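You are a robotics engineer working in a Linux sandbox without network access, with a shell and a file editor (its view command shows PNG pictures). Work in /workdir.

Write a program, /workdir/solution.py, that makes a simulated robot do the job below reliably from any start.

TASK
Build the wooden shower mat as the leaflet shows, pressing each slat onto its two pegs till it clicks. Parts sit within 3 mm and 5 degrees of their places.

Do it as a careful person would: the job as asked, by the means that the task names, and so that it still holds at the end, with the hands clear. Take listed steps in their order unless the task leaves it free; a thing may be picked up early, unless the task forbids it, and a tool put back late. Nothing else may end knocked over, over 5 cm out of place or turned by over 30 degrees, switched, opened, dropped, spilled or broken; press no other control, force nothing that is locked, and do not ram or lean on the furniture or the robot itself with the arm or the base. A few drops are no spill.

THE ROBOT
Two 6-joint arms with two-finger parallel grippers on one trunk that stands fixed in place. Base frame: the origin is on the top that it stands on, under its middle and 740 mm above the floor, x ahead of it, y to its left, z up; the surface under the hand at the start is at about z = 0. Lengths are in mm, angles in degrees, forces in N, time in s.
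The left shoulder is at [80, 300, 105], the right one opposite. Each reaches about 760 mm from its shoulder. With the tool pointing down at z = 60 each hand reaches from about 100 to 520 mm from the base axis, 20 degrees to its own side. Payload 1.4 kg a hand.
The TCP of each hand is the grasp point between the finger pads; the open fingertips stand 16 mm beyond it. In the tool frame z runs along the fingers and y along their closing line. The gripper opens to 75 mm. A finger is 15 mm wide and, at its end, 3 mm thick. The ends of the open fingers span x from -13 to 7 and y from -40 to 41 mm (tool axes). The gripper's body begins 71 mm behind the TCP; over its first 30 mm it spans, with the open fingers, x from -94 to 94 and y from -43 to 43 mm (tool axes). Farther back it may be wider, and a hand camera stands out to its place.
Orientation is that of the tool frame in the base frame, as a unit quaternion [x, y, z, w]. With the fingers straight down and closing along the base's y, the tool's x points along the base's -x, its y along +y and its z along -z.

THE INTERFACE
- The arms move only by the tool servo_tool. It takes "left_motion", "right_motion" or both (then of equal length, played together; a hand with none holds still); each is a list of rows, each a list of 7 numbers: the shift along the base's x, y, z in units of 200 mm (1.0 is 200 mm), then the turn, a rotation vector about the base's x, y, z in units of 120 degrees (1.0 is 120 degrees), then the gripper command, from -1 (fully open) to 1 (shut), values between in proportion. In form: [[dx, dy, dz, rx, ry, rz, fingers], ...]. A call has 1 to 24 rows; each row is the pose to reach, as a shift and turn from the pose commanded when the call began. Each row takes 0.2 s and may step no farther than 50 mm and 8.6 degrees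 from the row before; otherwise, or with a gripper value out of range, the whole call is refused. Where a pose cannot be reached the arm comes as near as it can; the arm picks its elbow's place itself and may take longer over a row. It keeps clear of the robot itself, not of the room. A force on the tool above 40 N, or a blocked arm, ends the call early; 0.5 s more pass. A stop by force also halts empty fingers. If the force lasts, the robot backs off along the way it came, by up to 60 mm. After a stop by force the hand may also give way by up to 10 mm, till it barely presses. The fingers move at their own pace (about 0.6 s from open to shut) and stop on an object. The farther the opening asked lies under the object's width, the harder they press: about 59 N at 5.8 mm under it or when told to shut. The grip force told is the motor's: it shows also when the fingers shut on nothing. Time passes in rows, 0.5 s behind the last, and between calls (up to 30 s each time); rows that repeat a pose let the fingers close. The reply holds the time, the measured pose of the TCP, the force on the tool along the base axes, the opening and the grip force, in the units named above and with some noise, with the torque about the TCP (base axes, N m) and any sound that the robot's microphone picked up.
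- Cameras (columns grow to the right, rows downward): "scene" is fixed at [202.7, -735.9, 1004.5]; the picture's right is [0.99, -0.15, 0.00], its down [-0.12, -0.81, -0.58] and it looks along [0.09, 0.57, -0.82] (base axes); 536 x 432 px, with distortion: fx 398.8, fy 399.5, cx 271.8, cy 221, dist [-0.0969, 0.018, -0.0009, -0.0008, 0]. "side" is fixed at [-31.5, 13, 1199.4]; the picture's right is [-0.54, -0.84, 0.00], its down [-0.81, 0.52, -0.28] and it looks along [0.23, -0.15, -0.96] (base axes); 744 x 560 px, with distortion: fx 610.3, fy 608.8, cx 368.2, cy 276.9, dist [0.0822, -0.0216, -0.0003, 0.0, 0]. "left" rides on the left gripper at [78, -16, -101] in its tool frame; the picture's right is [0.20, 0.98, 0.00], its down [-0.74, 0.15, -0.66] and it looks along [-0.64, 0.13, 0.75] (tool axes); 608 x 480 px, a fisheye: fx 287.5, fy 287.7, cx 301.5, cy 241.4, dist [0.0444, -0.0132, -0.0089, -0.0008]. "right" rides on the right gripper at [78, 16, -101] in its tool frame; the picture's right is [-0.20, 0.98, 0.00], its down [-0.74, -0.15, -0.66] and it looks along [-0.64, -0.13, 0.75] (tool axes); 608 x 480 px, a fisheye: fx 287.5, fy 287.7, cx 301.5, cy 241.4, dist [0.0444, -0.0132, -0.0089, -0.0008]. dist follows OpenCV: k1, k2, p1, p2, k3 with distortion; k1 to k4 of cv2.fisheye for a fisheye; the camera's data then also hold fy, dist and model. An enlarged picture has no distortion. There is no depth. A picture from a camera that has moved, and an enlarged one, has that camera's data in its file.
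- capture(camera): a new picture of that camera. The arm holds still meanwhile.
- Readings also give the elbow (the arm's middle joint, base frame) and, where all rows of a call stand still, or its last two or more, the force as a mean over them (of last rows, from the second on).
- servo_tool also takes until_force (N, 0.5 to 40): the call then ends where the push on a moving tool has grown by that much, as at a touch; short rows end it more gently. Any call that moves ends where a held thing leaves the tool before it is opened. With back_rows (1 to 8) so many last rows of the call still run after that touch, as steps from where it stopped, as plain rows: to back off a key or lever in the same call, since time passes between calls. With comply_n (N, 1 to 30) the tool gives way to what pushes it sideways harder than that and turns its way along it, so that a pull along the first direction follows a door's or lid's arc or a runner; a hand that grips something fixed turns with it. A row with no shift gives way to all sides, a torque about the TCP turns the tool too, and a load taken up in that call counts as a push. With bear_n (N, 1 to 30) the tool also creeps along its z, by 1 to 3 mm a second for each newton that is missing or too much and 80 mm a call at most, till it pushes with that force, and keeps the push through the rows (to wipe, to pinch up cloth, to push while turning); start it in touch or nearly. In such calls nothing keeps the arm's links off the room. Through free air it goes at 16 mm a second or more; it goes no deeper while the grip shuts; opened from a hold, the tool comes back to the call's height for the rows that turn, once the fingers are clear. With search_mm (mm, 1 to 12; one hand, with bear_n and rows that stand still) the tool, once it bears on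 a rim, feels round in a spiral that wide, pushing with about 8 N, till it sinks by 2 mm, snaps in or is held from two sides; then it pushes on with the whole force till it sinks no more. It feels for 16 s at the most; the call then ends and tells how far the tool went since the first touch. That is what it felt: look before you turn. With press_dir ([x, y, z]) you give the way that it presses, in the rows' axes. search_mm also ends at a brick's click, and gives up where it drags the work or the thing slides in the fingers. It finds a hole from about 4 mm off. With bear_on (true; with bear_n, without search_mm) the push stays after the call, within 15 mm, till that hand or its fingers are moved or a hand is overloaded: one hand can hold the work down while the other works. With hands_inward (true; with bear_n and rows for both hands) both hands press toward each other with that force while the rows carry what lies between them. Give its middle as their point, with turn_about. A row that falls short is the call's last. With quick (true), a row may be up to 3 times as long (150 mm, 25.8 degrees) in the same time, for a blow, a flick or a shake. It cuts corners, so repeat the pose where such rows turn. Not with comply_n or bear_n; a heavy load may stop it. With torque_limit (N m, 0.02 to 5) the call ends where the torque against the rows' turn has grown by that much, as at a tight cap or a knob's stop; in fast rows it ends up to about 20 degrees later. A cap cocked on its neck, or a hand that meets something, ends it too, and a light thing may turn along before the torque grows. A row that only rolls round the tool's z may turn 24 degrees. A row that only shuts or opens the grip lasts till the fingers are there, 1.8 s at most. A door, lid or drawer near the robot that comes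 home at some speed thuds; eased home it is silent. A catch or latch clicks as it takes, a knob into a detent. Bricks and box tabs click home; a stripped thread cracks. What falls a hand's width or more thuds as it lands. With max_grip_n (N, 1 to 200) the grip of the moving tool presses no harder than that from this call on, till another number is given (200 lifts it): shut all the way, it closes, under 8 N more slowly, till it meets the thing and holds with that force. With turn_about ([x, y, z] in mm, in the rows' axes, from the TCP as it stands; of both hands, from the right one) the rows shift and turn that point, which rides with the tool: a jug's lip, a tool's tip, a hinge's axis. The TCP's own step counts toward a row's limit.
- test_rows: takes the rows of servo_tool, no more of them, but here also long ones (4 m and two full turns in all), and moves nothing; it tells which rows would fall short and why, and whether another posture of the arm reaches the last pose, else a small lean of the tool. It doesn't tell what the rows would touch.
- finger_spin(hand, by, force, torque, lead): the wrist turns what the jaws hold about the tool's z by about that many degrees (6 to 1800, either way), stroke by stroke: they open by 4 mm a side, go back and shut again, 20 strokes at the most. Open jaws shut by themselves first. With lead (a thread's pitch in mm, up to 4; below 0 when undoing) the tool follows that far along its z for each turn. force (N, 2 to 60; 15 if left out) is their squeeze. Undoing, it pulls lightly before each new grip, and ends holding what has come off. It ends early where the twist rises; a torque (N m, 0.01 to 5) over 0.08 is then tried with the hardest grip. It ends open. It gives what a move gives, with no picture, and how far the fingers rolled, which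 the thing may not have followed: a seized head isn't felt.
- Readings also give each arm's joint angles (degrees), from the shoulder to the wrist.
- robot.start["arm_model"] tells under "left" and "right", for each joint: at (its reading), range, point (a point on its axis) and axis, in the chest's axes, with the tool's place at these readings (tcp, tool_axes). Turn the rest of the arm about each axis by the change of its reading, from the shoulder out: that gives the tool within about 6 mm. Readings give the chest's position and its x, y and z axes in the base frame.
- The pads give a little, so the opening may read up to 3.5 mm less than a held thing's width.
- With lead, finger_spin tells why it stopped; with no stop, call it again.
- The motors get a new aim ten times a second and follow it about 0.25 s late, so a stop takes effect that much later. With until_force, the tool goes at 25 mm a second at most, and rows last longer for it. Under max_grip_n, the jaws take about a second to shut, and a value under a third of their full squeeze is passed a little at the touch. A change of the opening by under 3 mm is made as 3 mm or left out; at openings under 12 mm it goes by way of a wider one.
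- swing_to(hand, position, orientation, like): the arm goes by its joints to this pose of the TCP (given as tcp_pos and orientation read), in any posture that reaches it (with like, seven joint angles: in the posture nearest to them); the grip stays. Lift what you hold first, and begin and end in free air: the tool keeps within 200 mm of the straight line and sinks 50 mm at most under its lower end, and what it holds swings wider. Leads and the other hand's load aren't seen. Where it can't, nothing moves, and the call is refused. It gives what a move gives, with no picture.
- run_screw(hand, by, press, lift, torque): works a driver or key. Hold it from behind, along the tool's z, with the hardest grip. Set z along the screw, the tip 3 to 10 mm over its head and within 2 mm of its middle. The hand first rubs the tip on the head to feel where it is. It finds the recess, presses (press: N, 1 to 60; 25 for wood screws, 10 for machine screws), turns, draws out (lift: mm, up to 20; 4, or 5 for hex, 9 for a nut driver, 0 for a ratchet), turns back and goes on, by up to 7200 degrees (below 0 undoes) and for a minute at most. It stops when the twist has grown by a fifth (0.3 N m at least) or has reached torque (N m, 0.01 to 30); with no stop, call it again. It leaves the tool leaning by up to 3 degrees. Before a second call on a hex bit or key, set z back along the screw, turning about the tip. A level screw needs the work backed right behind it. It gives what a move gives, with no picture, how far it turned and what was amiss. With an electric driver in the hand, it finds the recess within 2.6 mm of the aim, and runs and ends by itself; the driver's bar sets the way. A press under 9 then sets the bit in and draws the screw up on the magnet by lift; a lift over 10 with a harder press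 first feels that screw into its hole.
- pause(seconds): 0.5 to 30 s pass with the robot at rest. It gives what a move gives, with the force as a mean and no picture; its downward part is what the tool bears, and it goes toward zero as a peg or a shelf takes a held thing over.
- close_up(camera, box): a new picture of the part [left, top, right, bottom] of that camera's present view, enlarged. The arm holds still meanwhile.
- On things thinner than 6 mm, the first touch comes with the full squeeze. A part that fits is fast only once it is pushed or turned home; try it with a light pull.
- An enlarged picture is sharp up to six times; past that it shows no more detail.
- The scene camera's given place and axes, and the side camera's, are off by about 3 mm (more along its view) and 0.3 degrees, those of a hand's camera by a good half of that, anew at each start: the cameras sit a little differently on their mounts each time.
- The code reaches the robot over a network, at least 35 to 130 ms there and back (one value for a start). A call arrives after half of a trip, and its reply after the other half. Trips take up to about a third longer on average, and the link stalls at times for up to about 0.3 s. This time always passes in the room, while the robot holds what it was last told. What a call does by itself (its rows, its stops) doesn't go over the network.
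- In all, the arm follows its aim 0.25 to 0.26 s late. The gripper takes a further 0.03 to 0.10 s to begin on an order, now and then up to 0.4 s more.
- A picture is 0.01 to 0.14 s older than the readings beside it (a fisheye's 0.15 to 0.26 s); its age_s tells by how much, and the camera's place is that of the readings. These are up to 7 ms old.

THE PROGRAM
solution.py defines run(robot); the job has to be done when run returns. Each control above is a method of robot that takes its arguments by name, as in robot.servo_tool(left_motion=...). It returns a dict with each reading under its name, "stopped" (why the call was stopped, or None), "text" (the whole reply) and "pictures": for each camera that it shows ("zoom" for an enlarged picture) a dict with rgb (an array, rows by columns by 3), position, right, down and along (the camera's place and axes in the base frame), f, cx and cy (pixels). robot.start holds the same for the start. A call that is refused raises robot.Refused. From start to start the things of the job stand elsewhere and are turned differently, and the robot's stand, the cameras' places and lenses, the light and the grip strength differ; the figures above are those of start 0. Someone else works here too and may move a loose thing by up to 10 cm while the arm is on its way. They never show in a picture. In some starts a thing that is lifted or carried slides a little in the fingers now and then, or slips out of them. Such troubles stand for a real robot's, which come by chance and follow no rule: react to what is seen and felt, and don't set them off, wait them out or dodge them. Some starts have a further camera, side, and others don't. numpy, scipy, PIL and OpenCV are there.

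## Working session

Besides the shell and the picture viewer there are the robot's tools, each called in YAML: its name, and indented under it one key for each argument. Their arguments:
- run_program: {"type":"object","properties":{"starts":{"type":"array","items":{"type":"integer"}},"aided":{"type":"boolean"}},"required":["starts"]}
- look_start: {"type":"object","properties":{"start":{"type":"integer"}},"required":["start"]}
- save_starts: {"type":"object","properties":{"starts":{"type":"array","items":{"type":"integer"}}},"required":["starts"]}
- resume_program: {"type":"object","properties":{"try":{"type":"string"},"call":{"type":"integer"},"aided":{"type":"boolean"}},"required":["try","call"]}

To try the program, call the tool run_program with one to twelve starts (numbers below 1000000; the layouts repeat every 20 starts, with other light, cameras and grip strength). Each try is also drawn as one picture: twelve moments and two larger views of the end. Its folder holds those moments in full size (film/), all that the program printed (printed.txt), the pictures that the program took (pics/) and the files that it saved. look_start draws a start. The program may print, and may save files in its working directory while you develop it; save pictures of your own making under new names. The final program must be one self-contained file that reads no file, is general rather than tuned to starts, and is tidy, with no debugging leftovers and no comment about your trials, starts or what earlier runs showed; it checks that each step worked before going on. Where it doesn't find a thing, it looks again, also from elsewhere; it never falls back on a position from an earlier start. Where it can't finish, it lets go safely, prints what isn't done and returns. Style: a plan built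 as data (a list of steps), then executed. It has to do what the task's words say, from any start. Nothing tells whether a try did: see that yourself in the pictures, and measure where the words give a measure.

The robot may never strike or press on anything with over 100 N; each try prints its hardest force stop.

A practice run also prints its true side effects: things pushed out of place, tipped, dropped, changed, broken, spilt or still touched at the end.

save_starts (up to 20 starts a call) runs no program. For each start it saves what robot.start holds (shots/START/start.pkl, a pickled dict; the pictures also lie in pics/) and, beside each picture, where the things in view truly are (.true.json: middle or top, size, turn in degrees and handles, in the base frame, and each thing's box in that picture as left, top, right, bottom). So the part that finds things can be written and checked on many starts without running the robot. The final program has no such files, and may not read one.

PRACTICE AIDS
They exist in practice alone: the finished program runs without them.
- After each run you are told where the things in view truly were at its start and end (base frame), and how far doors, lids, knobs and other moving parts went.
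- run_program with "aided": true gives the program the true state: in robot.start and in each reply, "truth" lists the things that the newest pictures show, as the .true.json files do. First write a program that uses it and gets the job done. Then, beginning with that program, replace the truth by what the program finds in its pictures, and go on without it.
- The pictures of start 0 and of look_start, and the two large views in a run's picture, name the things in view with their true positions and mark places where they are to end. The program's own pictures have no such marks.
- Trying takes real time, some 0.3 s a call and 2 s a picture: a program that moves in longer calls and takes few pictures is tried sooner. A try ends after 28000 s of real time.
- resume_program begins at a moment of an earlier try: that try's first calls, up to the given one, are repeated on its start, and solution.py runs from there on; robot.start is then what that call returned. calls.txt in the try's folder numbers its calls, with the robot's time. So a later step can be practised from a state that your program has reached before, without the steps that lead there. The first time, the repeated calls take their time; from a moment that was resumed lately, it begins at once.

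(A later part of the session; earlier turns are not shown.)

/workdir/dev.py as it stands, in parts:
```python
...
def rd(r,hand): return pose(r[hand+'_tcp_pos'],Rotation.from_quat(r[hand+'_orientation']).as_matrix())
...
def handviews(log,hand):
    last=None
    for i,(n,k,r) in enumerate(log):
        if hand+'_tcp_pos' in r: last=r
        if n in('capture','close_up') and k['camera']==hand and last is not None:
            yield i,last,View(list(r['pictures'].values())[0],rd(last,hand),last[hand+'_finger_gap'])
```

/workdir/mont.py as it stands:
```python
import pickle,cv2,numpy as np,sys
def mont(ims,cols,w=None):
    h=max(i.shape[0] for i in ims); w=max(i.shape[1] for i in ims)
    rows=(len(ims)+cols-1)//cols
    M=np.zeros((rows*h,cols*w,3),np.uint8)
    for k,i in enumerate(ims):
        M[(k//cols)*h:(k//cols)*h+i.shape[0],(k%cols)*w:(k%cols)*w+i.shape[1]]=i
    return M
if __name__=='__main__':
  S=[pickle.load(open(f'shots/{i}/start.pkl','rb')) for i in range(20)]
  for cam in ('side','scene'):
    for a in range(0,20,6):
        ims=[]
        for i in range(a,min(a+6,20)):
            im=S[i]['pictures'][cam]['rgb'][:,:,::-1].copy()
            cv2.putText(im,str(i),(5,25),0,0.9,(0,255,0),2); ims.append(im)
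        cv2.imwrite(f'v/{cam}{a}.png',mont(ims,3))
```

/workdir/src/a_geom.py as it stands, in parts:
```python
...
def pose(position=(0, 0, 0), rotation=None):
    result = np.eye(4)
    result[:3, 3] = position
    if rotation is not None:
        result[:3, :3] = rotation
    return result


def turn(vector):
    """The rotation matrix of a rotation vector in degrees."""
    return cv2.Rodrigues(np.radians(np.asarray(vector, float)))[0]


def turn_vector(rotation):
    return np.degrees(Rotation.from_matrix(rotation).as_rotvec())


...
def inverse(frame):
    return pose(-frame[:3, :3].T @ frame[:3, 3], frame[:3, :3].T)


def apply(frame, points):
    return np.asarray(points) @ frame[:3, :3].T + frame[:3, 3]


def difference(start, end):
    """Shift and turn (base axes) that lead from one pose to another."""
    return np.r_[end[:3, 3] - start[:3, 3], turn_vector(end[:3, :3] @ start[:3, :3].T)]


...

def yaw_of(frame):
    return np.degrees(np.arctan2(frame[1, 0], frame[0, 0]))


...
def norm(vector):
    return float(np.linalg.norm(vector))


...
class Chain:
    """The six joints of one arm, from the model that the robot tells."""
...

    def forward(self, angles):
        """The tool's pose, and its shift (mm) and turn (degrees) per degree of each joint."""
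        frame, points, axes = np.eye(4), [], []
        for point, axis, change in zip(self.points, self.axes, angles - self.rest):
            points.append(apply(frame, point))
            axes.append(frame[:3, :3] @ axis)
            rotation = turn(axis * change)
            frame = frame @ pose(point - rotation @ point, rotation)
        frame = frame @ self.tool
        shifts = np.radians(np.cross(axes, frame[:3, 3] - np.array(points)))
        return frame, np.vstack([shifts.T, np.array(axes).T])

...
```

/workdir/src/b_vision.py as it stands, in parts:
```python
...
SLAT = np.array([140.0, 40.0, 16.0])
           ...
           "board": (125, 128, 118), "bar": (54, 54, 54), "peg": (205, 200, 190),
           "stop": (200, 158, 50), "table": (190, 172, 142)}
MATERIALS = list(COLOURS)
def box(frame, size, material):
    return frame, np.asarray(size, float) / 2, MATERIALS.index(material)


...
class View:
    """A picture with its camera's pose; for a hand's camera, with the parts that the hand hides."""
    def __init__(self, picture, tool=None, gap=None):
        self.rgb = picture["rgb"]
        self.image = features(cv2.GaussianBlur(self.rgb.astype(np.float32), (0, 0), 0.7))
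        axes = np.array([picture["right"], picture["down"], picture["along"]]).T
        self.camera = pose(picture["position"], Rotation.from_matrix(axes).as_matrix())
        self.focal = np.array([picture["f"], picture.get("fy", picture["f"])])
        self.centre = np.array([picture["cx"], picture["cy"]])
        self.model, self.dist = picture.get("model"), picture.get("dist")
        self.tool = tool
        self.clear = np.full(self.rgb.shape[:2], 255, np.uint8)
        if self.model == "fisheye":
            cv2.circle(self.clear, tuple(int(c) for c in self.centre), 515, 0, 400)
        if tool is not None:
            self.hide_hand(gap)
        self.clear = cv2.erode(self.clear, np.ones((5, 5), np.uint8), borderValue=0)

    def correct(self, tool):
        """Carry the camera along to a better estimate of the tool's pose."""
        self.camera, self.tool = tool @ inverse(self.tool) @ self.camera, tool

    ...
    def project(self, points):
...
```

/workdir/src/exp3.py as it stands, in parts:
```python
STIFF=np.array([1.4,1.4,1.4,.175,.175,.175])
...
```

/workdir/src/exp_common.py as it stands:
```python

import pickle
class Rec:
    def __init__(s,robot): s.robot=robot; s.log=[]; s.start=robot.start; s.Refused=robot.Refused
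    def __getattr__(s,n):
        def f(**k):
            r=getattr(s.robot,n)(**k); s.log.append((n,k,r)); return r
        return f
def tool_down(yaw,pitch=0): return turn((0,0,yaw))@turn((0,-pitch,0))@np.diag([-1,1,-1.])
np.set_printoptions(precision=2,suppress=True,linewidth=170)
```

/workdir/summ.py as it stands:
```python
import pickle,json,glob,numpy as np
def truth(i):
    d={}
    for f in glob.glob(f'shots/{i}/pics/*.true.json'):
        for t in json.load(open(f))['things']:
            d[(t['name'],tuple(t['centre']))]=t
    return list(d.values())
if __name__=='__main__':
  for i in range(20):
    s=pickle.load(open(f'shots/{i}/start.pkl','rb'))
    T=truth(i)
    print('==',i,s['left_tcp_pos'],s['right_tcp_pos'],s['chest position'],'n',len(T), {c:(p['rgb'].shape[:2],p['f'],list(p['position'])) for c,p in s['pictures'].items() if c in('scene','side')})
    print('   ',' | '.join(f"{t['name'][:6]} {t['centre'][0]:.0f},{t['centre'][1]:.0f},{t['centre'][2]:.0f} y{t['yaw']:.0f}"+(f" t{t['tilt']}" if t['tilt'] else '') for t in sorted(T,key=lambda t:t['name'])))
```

View /workdir/runs/007_start0/film.png

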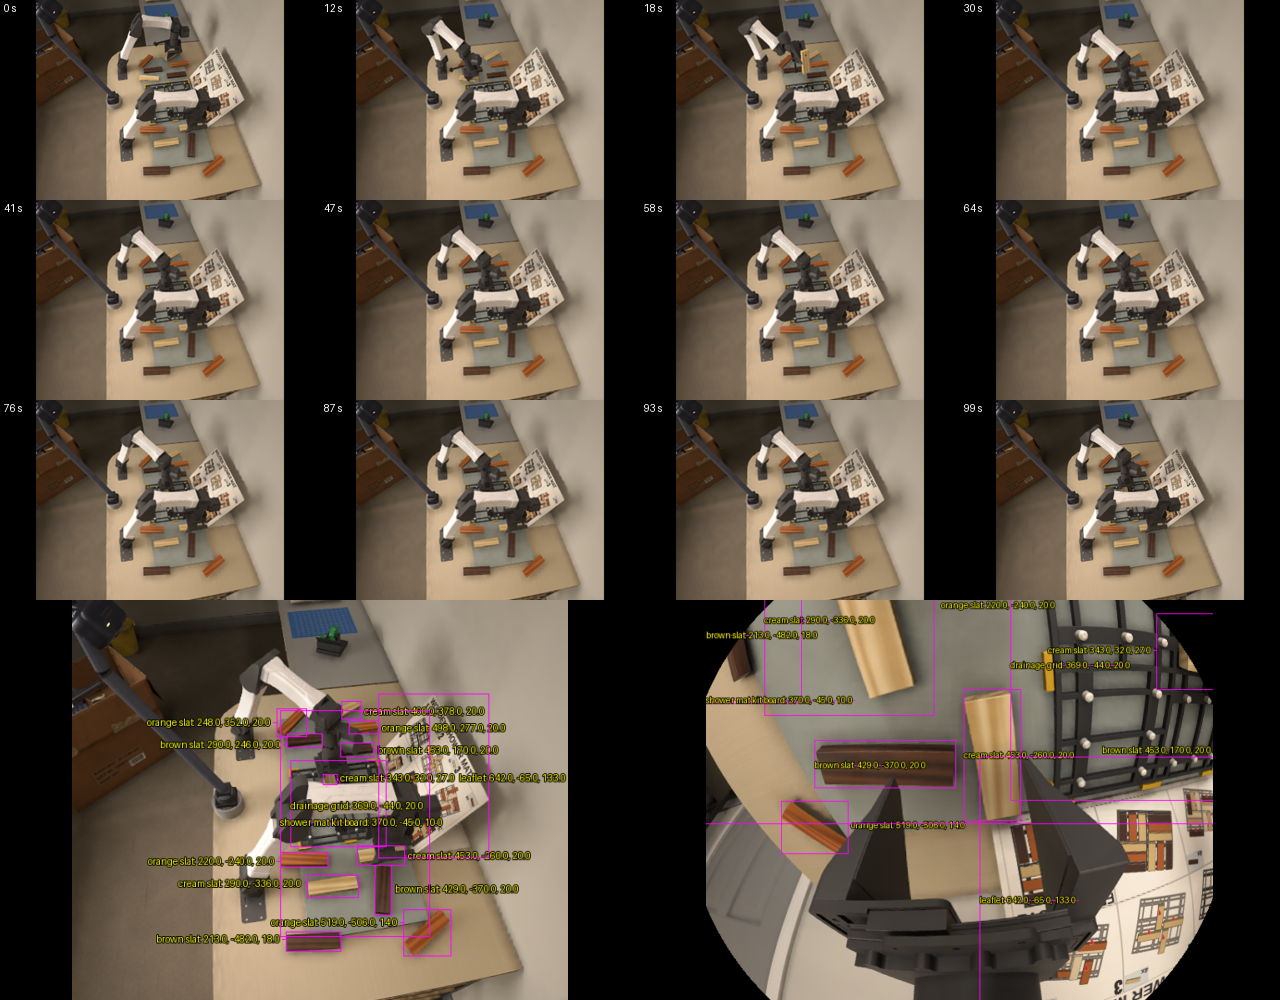

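```bash
cd /workdir; ls runs/007_start0/pics | tail -8; python - <<'E'
from dev import *
log=pickle.load(open('runs/007_start0/log.pkl','rb'))
V=list(handviews(log,'left'))[-4:]
for i,r,v in V: print(i,r['left_tcp_pos'],r['left_joint angles'],r['left_ft_force'])
im=np.vstack([np.hstack([V[0][2].rgb,V[1][2].rgb]),np.hstack([V[2][2].rgb,V[3][2].rgb])])
cv2.imwrite('v/a.png',(255*(im[:,:,::-1]/255.)**0.7).astype(np.uint8))
E
```

```text
147_left.json
147_left.png
149_left.json
149_left.png
151_left.json
151_left.png
154_left.json
154_left.png
92 [336.9, 25.9, 33.7] [44.5, 25.2, 0.0, 93.6, 50.8, 78.8, -45.9] [0.4, 0.4, 30.6]
94 [340.4, 22.6, 43.7] [44.6, 24.1, 0.0, 93.0, 50.8, 79.1, -45.8] [1.2, -1.1, 3.1]
96 [341.1, 23.0, 44.2] [44.5, 24.0, 0.0, 92.9, 50.8, 79.1, -45.8] [0.6, -0.2, 0.6]
98 [341.1, 23.2, 79.5] [44.5, 22.7, 0.0, 86.7, 58.3, 79.1, -45.9] [0.9, -0.1, -4.4]
```

View /workdir/v/a.png

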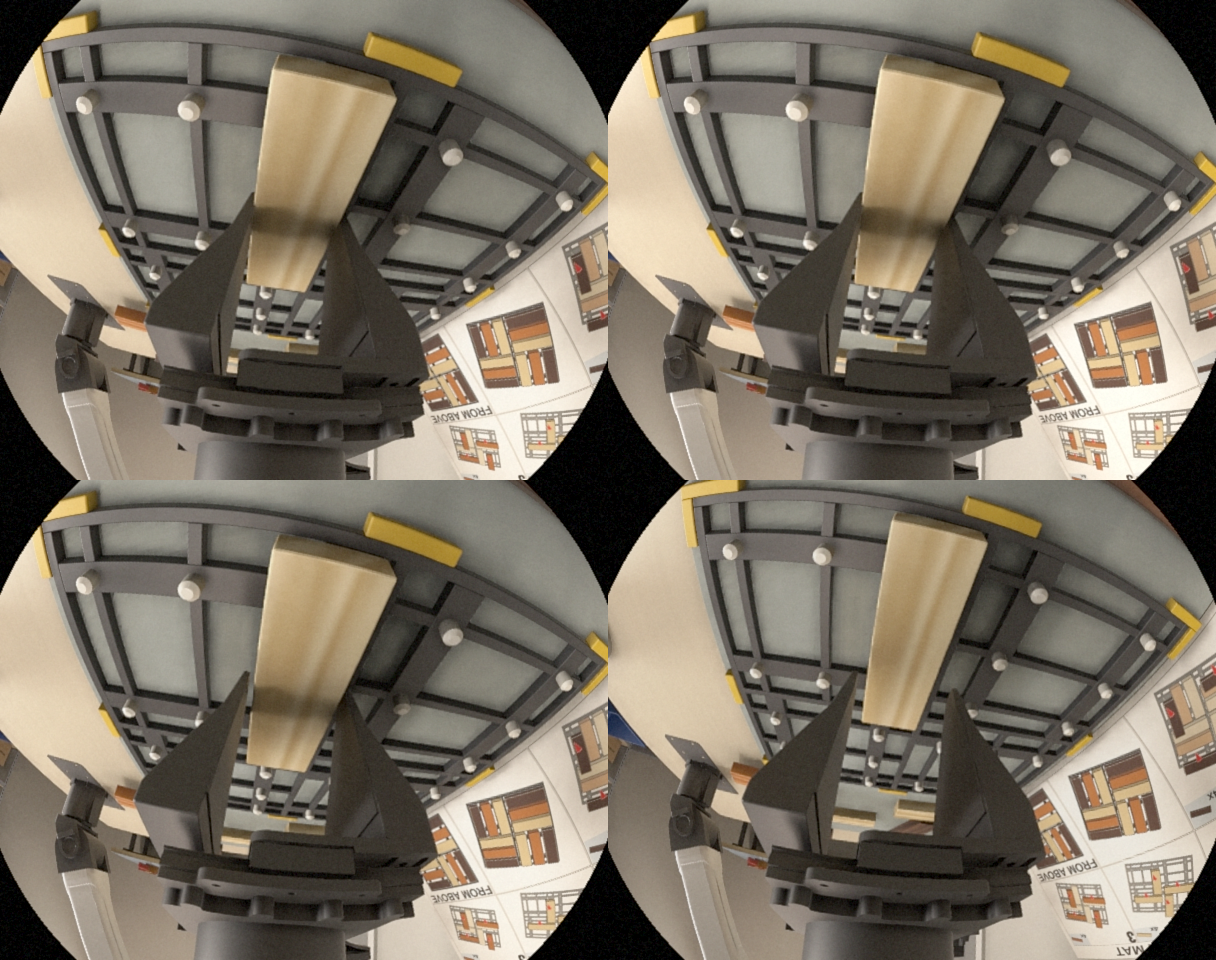

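```bash
cd /workdir
python - <<'E'
from dev import *
rows=[]
for hand in ('left','right'):
  tiles=[]
  for i in range(20):
    s=pickle.load(open(f'shots/{i}/start.pkl','rb')); T=rd(s,hand); v=View(s['pictures'][hand],T,75)
    m=inverse(T)@v.camera
    tips=v.project(apply(T,[(0,-37.5,16),(0,37.5,16)]))
    if i<8: print(hand,i,m[:3,3],turn_vector(m[:3,:3]),tips.ravel())
    t=[]
    for p,c in zip(tips,((222,202),(375,214)) if hand=='left' else ((228,214),(381,202))):
        c=np.round(c).astype(int) 
        if i==0: pass
        crop=v.rgb[c[1]-20:c[1]+20,c[0]-20:c[0]+20,::-1]
        crop=cv2.resize((255*(crop/255.)**0.6).astype(np.uint8),None,fx=3,fy=3,interpolation=cv2.INTER_CUBIC)
        q=((p-c+20.5)*3).astype(int); cv2.circle(crop,tuple(int(a) for a in q),2,(0,0,255),-1)
        t.append(crop)
    tiles.append(np.vstack(t))
  rows+= [np.hstack(tiles[:10]),np.hstack(tiles[10:])]
cv2.imwrite('v/a.png',np.vstack(rows))
E
```

```text
left 0 [  78.27  -17.14 -100.87] [-34.46 -27.85  74.77] [227.04 195.98 373.65 220.75]
left 1 [  77.36  -16.95 -101.31] [-34.27 -27.97  74.75] [227.86 194.12 374.63 219.26]
left 2 [  78.65  -15.83 -100.87] [-34.39 -28.03  74.82] [225.26 196.01 371.97 220.63]
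left 3 [  78.8   -16.35 -100.76] [-34.32 -28.02  74.89] [226.45 196.9  373.07 221.39]
left 4 [  78.92  -15.78 -100.75] [-34.35 -27.92  74.75] [224.71 196.95 371.34 221.7 ]
left 5 [  78.38  -15.45 -101.12] [-34.2  -28.03  74.66] [225.   195.49 371.65 220.66]
left 6 [  77.3   -17.36 -101.25] [-34.3  -27.99  74.65] [228.55 193.88 375.28 219.26]
left 7 [  77.7   -16.85 -100.72] [-34.39 -27.97  74.63] [226.91 194.72 373.96 220.03]
right 0 [  77.83   15.52 -101.69] [-29.54 -36.3   96.84] [231.73 218.52 378.26 193.43]
right 1 [  77.54   15.53 -101.92] [-29.38 -36.34  96.86] [232.23 218.12 378.75 193.07]
right 2 [  78.13   16.01 -101.87] [-29.48 -36.44  96.92] [231.79 218.74 377.89 193.57]
right 3 [  78.     15.42 -101.93] [-29.51 -36.18  96.94] [232.01 219.14 378.22 193.87]
right 4 [  78.04   15.93 -102.23] [-29.5  -36.16  97.03] [231.31 219.26 377.11 193.8 ]
right 5 [  78.15   16.53 -102.06] [-29.44 -36.28  96.94] [230.69 219.38 376.48 194.2 ]
right 6 [  77.3    15.39 -102.15] [-29.61 -36.24  96.81] [231.35 217.14 377.85 191.99]
right 7 [  77.28   15.59 -102.  ] [-29.58 -36.14  96.9 ] [230.87 217.94 377.4  192.56]
```

View /workdir/v/a.png

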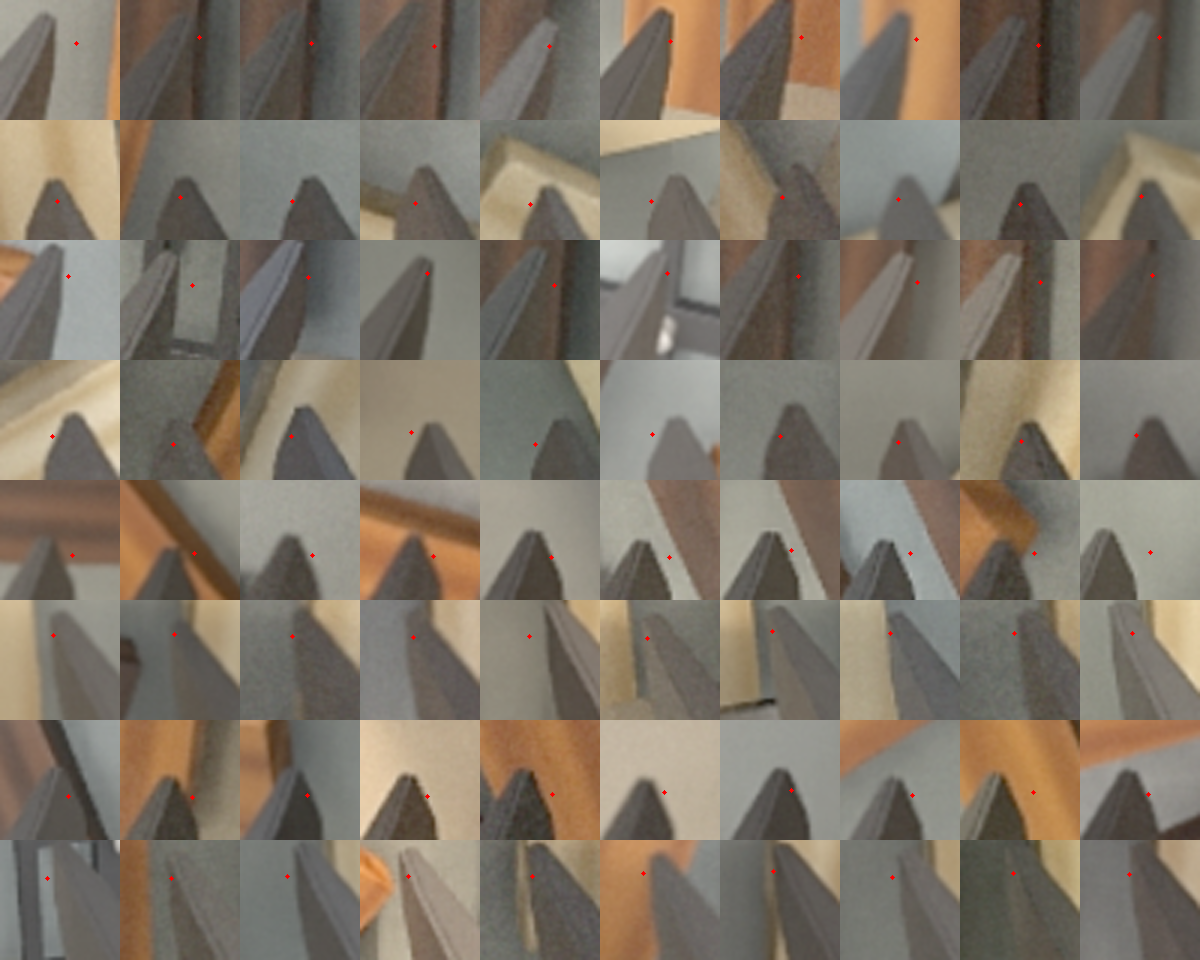

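```bash
cd /workdir; python - <<'E'
from dev import *
ims=[]
for i in range(20):
    s=pickle.load(open(f'shots/{i}/start.pkl','rb')); p=s['pictures']['scene']
    print(i,p['position'],s['pictures']['side']['position'],p['rgb'].shape)
    im=cv2.resize(p['rgb'][:,:,::-1],(400,320),interpolation=cv2.INTER_AREA); cv2.putText(im,str(i),(5,20),0,0.7,(0,255,255),2); ims.append(im)
cv2.imwrite('v/a.png',np.vstack([np.hstack(ims[k:k+5]) for k in range(0,20,5)]))
ch=Chain(s,'left'); print(ch.limits,ch.points,ch.axes,ch.rest,ch.tool)
E
```

```text
0 [ 202.7 -735.9 1004.5] [ -31.5   13.  1199.4] (432, 536, 3)
1 [606.6 717.6 844.9] [ -362.3 -1063.6   609.1] (432, 536, 3)
2 [-698.4 -968.2 1280.9] [   5.7 -163.6 1159.3] (432, 536, 3)
3 [-636.3 -993.3 1343.5] [ 482.3  167.7 1522. ] (432, 536, 3)
4 [ -390.7 -1005.9  1469.9] [  64.6 -262.8 1149.8] (432, 536, 3)
5 [ -92.  -581.   971.1] [ -53.6  247.2 1119.6] (432, 536, 3)
6 [ -505.1 -1361.1  1081.5] [  -0.5  -33.8 1170.4] (432, 536, 3)
7 [-104.3 1005.1 1056.6] [  -4.  -202.8 1193.7] (432, 536, 3)
8 [ 51.5 617.4 915.8] [ -64.4   80.2 1490.3] (432, 536, 3)
9 [-144.6  572.9  835.9] [ 556.1  -25.8 1529.1] (432, 536, 3)
10 [  528.2 -1112.9  1577.1] [ -11.1 -133.4 1126.7] (432, 536, 3)
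11 [  19.2  937.9 1234.3] [-126.3  381.3 1464. ] (432, 536, 3)
12 [-366.6 -987.7 1519.6] [ 369.8 -172.9 1176.1] (432, 536, 3)
13 [ -355.8 -1185.6  1197.2] [   0.7   32.5 1158.6] (432, 536, 3)
14 [-23.  631.8 959.6] [ 150.6  102.7 1194.9] (432, 536, 3)
15 [572.5 748.4 915. ] [-141.   332.6 1423.5] (432, 536, 3)
16 [-307.  -965.2 1546.1] [ 289.  -156.7 1196.5] (432, 536, 3)
17 [-635.6  889.6 1423.2] [-129.5  -45.2 1495.2] (432, 536, 3)
18 [-186.   756.6 1167.2] [  94.3  -37.5 1150.2] (432, 536, 3)
19 [-322.5 -694.8 1190.7] [-251.6  -18.  1454.6] (432, 536, 3)
[[-148.  173.]
 [ -88.  118.]
 [   2.  175.]
 [ -88.   88.]
 [   2.  178.]
 [-118.  118.]] [[ 59.9 299.8  64.2]
 [ 79.9 299.6 105.1]
 [191.3 298.6 344.5]
 [443.1 296.3 359.7]
 [482.3 296.  285.6]
 [442.7 295.7 250.4]] [[ 0.    0.   -1.  ]
 [ 0.01  1.    0.  ]
 [ 0.01  1.    0.  ]
 [ 0.01  1.    0.  ]
 [ 1.   -0.01 -0.  ]
 [ 0.    0.02  1.  ]] [ 0.52 24.96 75.33 79.92 88.92  1.02] [[ -1.    -0.01  -0.   398.1 ]
 [ -0.01   1.    -0.02 292.8 ]
 [  0.    -0.02  -1.   119.7 ]
 [  0.     0.     0.     1.  ]]
```

View /workdir/v/a.png

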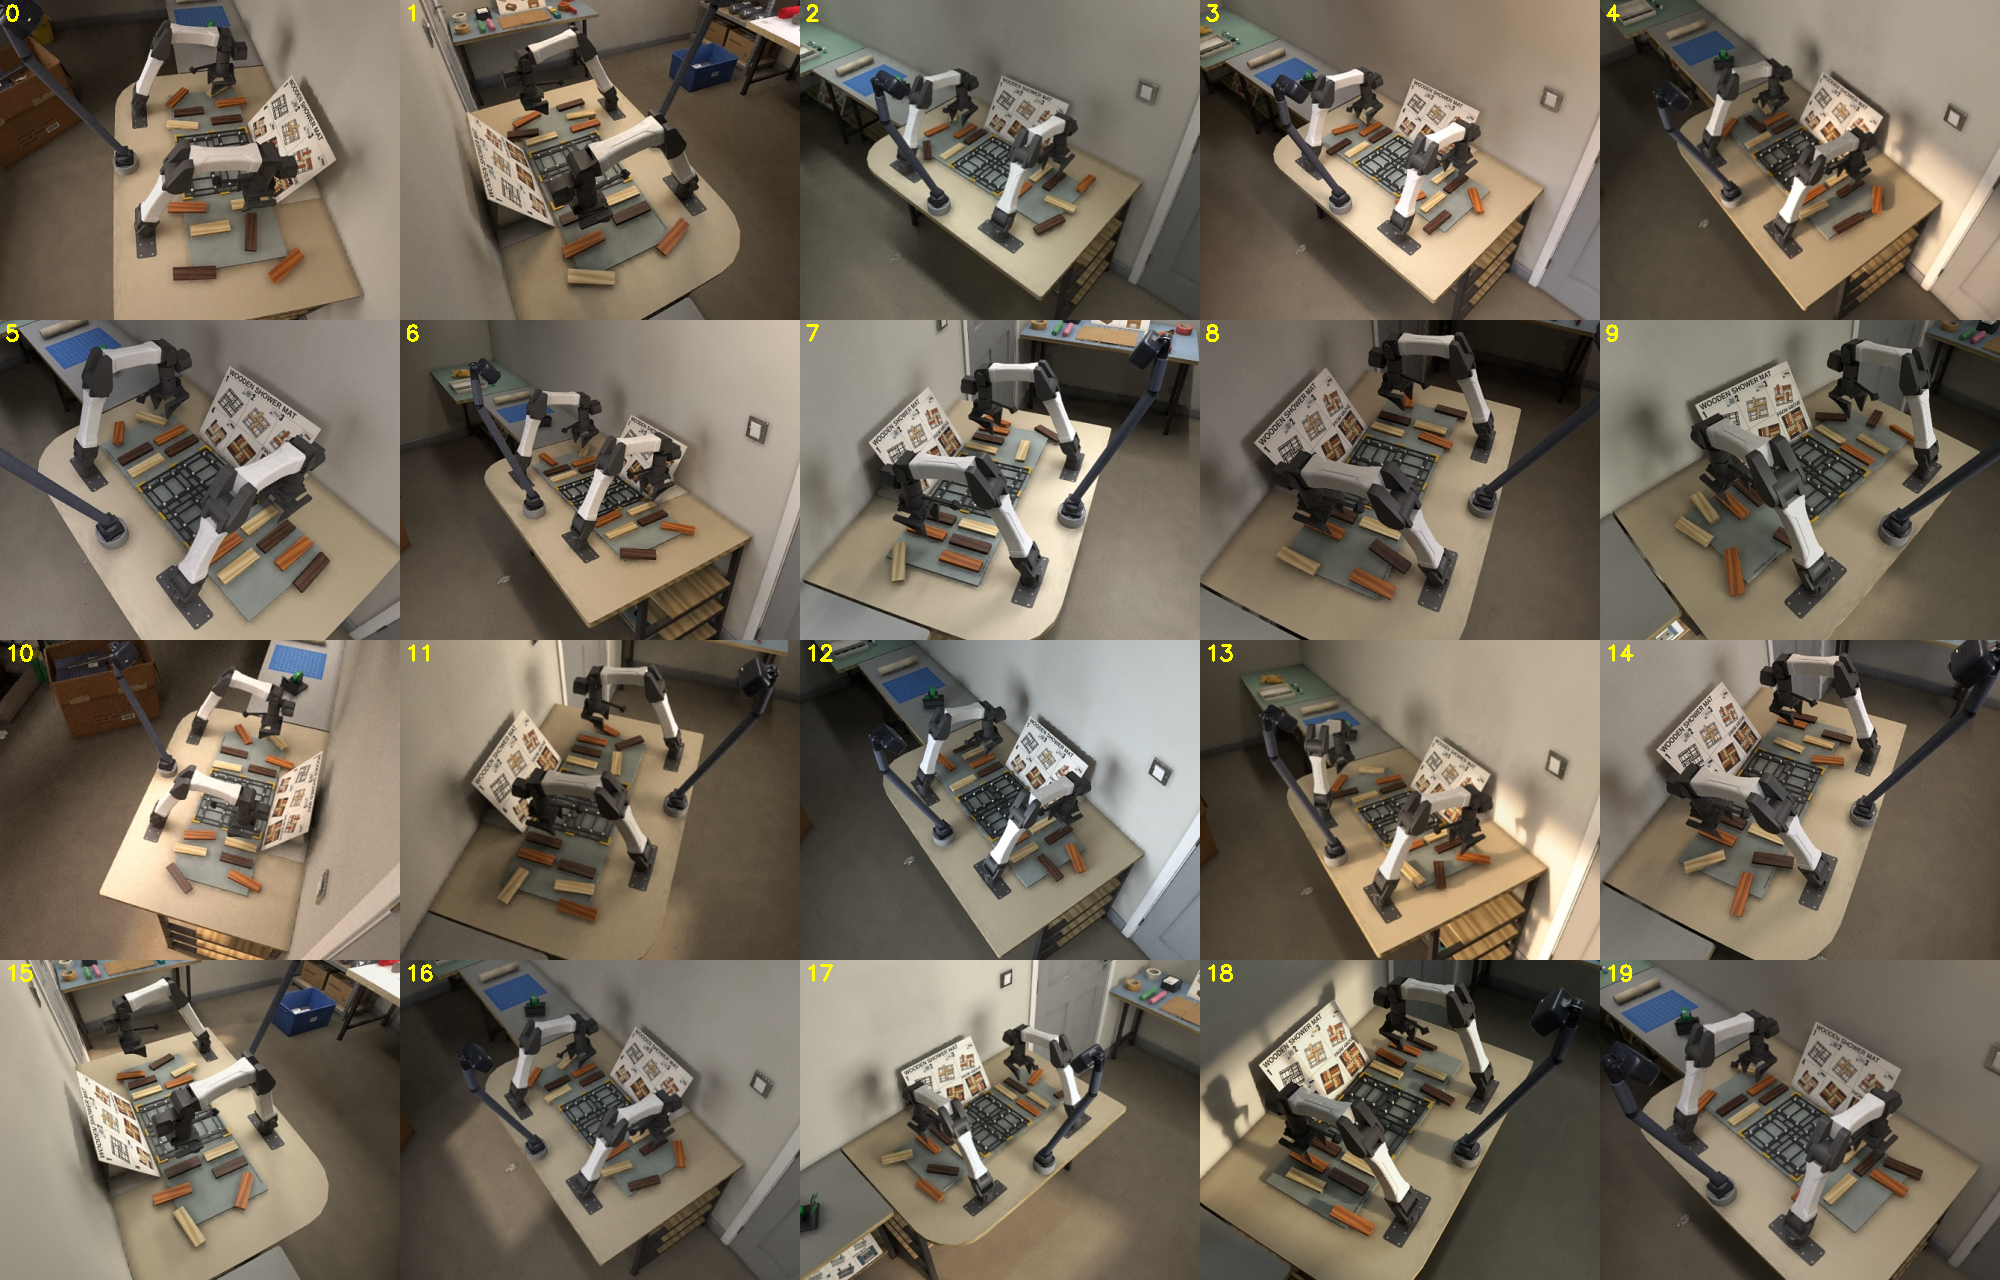

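```bash
cd /workdir
ls runs src; python - <<'E'
from dev import *
from summ import truth
for i in range(20):
    T=truth(i)
    print(i,' | '.join(f"{t['name'][:3]} {t['centre'][0]:.0f},{t['centre'][1]:.0f},{t['centre'][2]:.0f} y{t['yaw']:.0f} t{t['tilt']:.0f}" for t in T if 'slat' in t['name'] and t['tilt']), [t['centre'][:2] for t in T if 'grid' in t['name']], len([t for t in T if 'slat' in t['name']]))
print([t for t in truth(1) if t['tilt']][0])
E
```

```text
runs:
002_start0
003_start0
004_start0
005_start0
006_start0
007_start0

src:
a_geom.py
b_vision.py
c_arm.py
exp1.py
exp2.py
exp3.py
exp_common.py
0 ora 519,-506,14 y30 t19 | bro 213,-481,18 y173 t36 [[370.0, -45.0]] 12
1 cre 510,439,19 y153 t13 | ora 212,437,20 y21 t16 [[370.0, 5.0]] 12
2 cre 515,450,18 y47 t9 | ora 536,-405,20 y-174 t10 [[370.0, 5.0]] 12
3  [[370.0, 5.0]] 12
4  [[370.0, 5.0]] 12
5 ora 248,388,20 y-121 t10 | bro 401,-488,16 y-175 t19 [[320.0, -45.0]] 12
6 bro 216,-481,19 y-31 t12 [[320.0, -45.0]] 12
7 cre 478,394,19 y118 t9 | ora 470,-491,17 y-19 t12 [[370.0, -45.0]] 12
8 ora 445,-431,19 y-69 t9 [[370.0, 5.0]] 12
9 cre 457,448,17 y-169 t15 | ora 255,440,19 y149 t12 | ora 233,-441,15 y-7 t24 | bro 195,251,19 y-166 t8 | bro 385,-438,18 y108 t8 [[370.0, 5.0]] 12
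10 cre 483,342,19 y-39 t11 | bro 246,-534,19 y-36 t11 [[370.0, -95.0]] 12
11 ora 236,541,17 y0 t32 | ora 413,-366,14 y-25 t8 [[370.0, 105.0]] 12
12 ora 411,-436,18 y73 t8 | bro 389,444,17 y0 t28 [[320.0, 5.0]] 12
13  [[370.0, 105.0]] 12
14 ora 269,447,18 y101 t8 [[370.0, 5.0]] 12
15  [[370.0, 105.0]] 12
16  [[370.0, 5.0]] 12
17 cre 489,447,18 y-121 t8 | ora 245,448,16 y-174 t18 | bro 230,-434,19 y82 t9 [[370.0, 5.0]] 12
18 ora 201,403,19 y-176 t9 | bro 407,-430,18 y-6 t23 [[370.0, 5.0]] 12
19 cre 475,438,20 y-79 t9 [[370.0, 5.0]] 12
{'name': 'cream slat', 'centre': [510.0, 439.0, 19.0], 'size': [140.0, 40.0, 16.0], 'yaw': 153.0, 'tilt': 13, 'foot_top_z': [0.0, 39.0], 'box': [413, 227, 476, 291]}
```

```bash
cd /workdir; mkdir -p old; cp -r src old/src1; mv src/exp1.py src/exp2.py src/exp3.py old/
python - <<'E'
s=open('src/a_geom.py').read()
i=s.index('    def forward(self, angles):')
s=s[:i]+'''    def joints(self, angles):
        """The tool's pose, and a point and the axis of each joint."""
        frame, points, axes = np.eye(4), [], []
        for point, axis, change in zip(self.points, self.axes, angles - self.rest):
            points.append(apply(frame, point))
            axes.append(frame[:3, :3] @ axis)
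            rotation = turn(axis * change)
            frame = frame @ pose(point - rotation @ point, rotation)
        return frame @ self.tool, np.array(points), np.array(axes)

    def forward(self, angles):
        return self.joints(angles)[0]

    def jacobian(self, angles):
        """The tool's pose, and its shift (mm) and turn (degrees) per degree of each joint."""
        frame, points, axes = self.joints(angles)
        return frame, np.vstack([np.radians(np.cross(axes, frame[:3, 3] - points)).T, axes.T])

    def facing(self, target):
        """Angles to start a search from: the arm at rest, swung toward the target and rolled like it."""
        angles = self.rest.copy()
        (x0, y0, _), (x1, y1, _) = (frame[:3, 3] - self.points[0] for frame in (self.tool, target))
        angles[0] += np.degrees(np.arctan2(y1, x1) - np.arctan2(y0, x0)) * self.axes[0, 2]
        frame, _, axes = self.joints(angles)
        angles[5] += difference(frame, target)[3:] @ axes[5]
        return np.clip(angles, *self.limits.T)

    def solve(self, target, seed, error=0.0, margin=0.0):
        """Readings at which the tool is at the target, given the joints' error, and by how much they miss it."""
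        angles, weight = seed, np.array([1, 1, 1, 3, 3, 3])
        low, high = self.limits[:, 0] + margin, self.limits[:, 1] - margin
        for _ in range(30):
            frame, jacobian = self.jacobian(angles + error)
            miss = difference(frame, target) * weight
            if norm(miss) < 0.01:
                break
            jacobian = jacobian * weight[:, None]
            slope = jacobian.T @ miss
            jacobian[:, ((angles <= low) & (slope < 0)) | ((angles >= high) & (slope > 0))] = 0
            step = np.linalg.solve(jacobian.T @ jacobian + 0.02 * np.eye(6), jacobian.T @ miss)
            before, angles = angles, np.clip(angles + step * 25 / max(np.abs(step).max(), 25), low, high)
            if norm(angles - before) < 0.005:
                break
        return angles, norm(miss)
'''
s=s.replace('''def yaw_of(frame):''','''def pointing_down(yaw=0.0, pitch=0.0):
    """The tool's orientation with the fingers down, leaning their tips by pitch toward the heading yaw."""
    return turn((0, 0, yaw)) @ turn((0, -pitch, 0)) @ np.diag([-1.0, 1.0, -1.0])


def yaw_of(frame):''')
open('src/a_geom.py','w').write(s)
E
cat > src/c_arm.py <<'E'


# ---------------------------------------------------------------- an arm

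PLAY = np.array([0.45, 1.35, 1.0, 0.9, 0.9, 0.85])           # degrees by which friction lets a joint trail
STIFFNESS = np.array([1.4, 1.4, 1.4, 0.175, 0.175, 0.175])   # N m per degree of trailing
OPEN = 75.0
TRAVEL_HEIGHT = 62.0                                         # of the lowest point of hand and slat


def corners(low, high):
    return np.array(list(itertools.product(*zip(low, high))), float)


HAND_BODY = np.vstack([corners((-94, -43, -115), (94, 43, -71)), corners((-50, -62, -62), (10, 62, -62))])


class Arm:
    """One arm: what it was told, what it reads, and how far its readings are known to be off."""

    def __init__(self, robot, hand):
        self.robot, self.hand = robot, hand
        self.side = 1 if hand == "left" else -1
        self.chain = Chain(robot.start, hand)
        self.read(robot.start)
        self.command, self.opening = self.tool, OPEN
        self.error, self.lessons = np.zeros(6), []
        self.middle = []        # where held slats were seen along the tool's y: the fingers' true middle
        self.held = None        # the held slat's pose in the tool's frame

    def read(self, reply):
        self.reply = reply
        self.tool = pose(reply[self.hand + "_tcp_pos"],
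                         Rotation.from_quat(reply[self.hand + "_orientation"]).as_matrix())
        self.gap = reply[self.hand + "_finger_gap"]
        self.angles = self.chain.solve(self.tool, np.array(reply[self.hand + "_joint angles"])[self.chain.used],
                                       margin=-5)[0]

    def learn(self, true_tool):
        """Note how far the joints truly are from their readings in this posture."""
        self.error = self.chain.solve(true_tool, self.angles + self.error, margin=-20)[0] - self.angles
        self.lessons = [lesson for lesson in self.lessons if norm(lesson[0] - self.angles) > 15]
        self.lessons.append((self.angles, self.error))

    def expected_error(self, angles):
        if not self.lessons:
            return np.zeros(6)
        places, errors = (np.array(column) for column in zip(*self.lessons))
        weights = 1 / (0.5 + np.linalg.norm((places - angles) / (60, 15, 25, 25, 30, 90), axis=1)) ** 3
        return weights @ errors / weights.sum()

    def true_tool(self):
        return self.chain.forward(self.angles + self.error)

    def posture_for(self, target):
        """The readings at which the tool is expected to be at a distant target, and their miss."""
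        angles = self.chain.facing(target)
        for _ in range(2):
            angles, miss = self.chain.solve(target, angles, self.expected_error(angles), 2.0)
        return angles, miss

    def outline(self):
        """The outermost points of the hand and of what it holds, in the tool's frame."""
        points = [HAND_BODY, corners((-4, -self.opening / 2 - 3, 16), (4, self.opening / 2 + 3, 16))]
        if self.held is not None:
            points.append(apply(self.held, corners(-SLAT / 2, SLAT / 2)))
        return np.vstack(points)

    def boxes(self):
        """Boxes round the arm, for what it hides from a fixed camera."""
        tool, points, _ = self.chain.joints(self.angles + self.error)
        boxes = [box(tool @ pose((0, 0, -130)), (190, 100, 130), "arm"),
                 box(tool @ pose((-15, 0, -25)), (60, 110, 80), "arm")]
        for start, end in zip(np.vstack([points[0] * (1, 1, 0), points[1:5]]), points[1:]):
            lie = Rotation.align_vectors([end - start], [(1, 0, 0)])[0].as_matrix()
            boxes.append(box(pose((start + end) / 2, lie), (norm(end - start) + 60, 70, 70), "arm"))
        return boxes

    def send(self, poses):
        """Play these poses as rows; False if the robot stopped on the way."""
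        for first in range(0, len(poses), 24):
            part = poses[first:first + 24]
            rows = [(difference(self.command, one) / (200, 200, 200, 120, 120, 120)).tolist()
                    + [1 - 2 * self.opening / OPEN] for one in part]
            self.read(self.robot.servo_tool(**{self.hand + "_motion": rows}))
            if self.reply["stopped"] or "out of reach" in self.reply["text"]:
                self.command = self.tool
                return False
            self.command = part[-1]
        return True

    def drive(self, legs):
        """Command the joints along legs of (angles, mm a row at most)."""
        poses, start = [], self.chain.solve(self.command, self.angles, margin=-5)[0]
        for end, pace in legs:
            end = np.clip(end, self.chain.limits[:, 0] + 0.3, self.chain.limits[:, 1] - 0.3)
            dense = [self.chain.forward(angles) for angles in np.linspace(start, end, 9)]
            steps = np.array([difference(a, b) for a, b in zip(dense, dense[1:])]) * 8
            count = int(max(np.linalg.norm(steps[:, :3], axis=1).max() / pace,
                            np.linalg.norm(steps[:, 3:], axis=1).max() / 6.5)) + 1
            poses += [self.chain.forward(angles) for angles in np.linspace(start, end, count + 1)[1:]]
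            start = end
        return self.send(poses)

    def follow(self, way, pace):
        """Lead the joints through these angles, commanding each ahead by what its friction takes."""
        angles, lead, legs = self.angles, np.zeros(6), []
        for goal in way:
            lead = np.where(np.abs(goal - angles) > 0.1, np.sign(goal - angles) * PLAY, lead)
            if not legs:
                legs.append((angles + 0.8 * lead, 40.0))
            legs.append((goal + lead, pace))
            angles = goal
        return self.drive(legs)

    def glide(self, target, pace=4.0):
        """A short straight move of the true tool."""
        return self.follow([self.chain.solve(target, self.angles, self.error, 1.0)[0]], pace)

    def travel(self, goal, overshoot):
        """Go to a posture at travel height, drawing back by what overshoot(points) asks on the way."""
        way, outline = [], self.outline()
        count = int(np.abs((goal - self.angles) / (4, 4, 5, 5, 5, 6)).max()) + 1
        for angles in np.linspace(self.angles, goal, count + 1):
            error = self.expected_error(angles) if way else self.error
            tool = self.chain.forward(angles + error)
            points = apply(tool, outline)
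            shift = np.array([-overshoot(points) if way else 0, 0, max(TRAVEL_HEIGHT - points[:, 2].min(), 0)])
            way.append(self.chain.solve(pose(shift) @ tool, angles, error, 2.0)[0])
        arrived = self.follow(way, 38.0)
        self.error = self.expected_error(self.angles)
        return arrived

    def bearing(self, angles, force):
        """The command that presses straight down with this force while the joints stay at these angles."""
        levers = np.degrees(self.chain.jacobian(angles + self.error)[1][2]) / 1000
        return angles - force * levers / STIFFNESS

    def grip(self, opening):
        self.opening = opening
        return self.send([self.command] * 4)

    def view(self):
        view = View(self.robot.capture(camera=self.hand)["pictures"][self.hand], self.tool, self.gap)
        view.correct(self.true_tool())
        return view
E
sed -i 's/"stop": (200, 158, 50), "table": (190, 172, 142)}/"stop": (200, 158, 50), "table": (190, 172, 142), "arm": (40, 40, 40)}/' src/b_vision.py
cat > src/exp4.py <<'E'
def run(robot):
    robot=Rec(robot)
    try: go(robot)
    finally: pickle.dump(([('start',{},robot.start)]+robot.log),open('log.pkl','wb'))
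def go(robot):
    arms=[Arm(robot,h) for h in ('left','right')]
    none=lambda p:0
    def to(A,T):
        q,m=A.posture_for(T); ok=A.travel(q,none); print(A.hand,ok,round(m,1),q,A.angles-q)
    def park(A): to(A,pose((110,A.side*520,140),pointing_down(A.side*75,0)))
    for A in arms: park(A)
    for cam in ('scene','side'):
        if cam not in robot.start['pictures']: continue
        v=View(robot.start['pictures'][cam])
        for lo,hi in (((150,-280,20),(560,280,20)),((130,50,20),(600,620,20)),((130,-620,20),(600,-50,20))):
            p=v.project(corners(lo,hi)); b=np.r_[p.min(0),p.max(0)].round(); b=np.clip(b,0,np.tile(v.rgb.shape[1::-1],2))
            r=robot.close_up(camera=cam,box=[int(x) for x in b]); z=r['pictures']['zoom']; print(cam,b,z['rgb'].shape,z['f'])
    for A in arms:
        for T in (pose((230,A.side*430,130),pointing_down(A.side*15,0)),pose((240,A.side*230,130),pointing_down(-A.side*5,0)),pose((300,A.side*100,115),pointing_down(-A.side*35,5))):
            to(A,T); A.view()
        park(A)
E
sed -i '/def tool_down/d' src/exp_common.py
cat src/[a-c]_*.py src/exp_common.py src/exp4.py > solution.py; python -c "import ast;ast.parse(open('solution.py').read())"
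```

```text
(no output)
```

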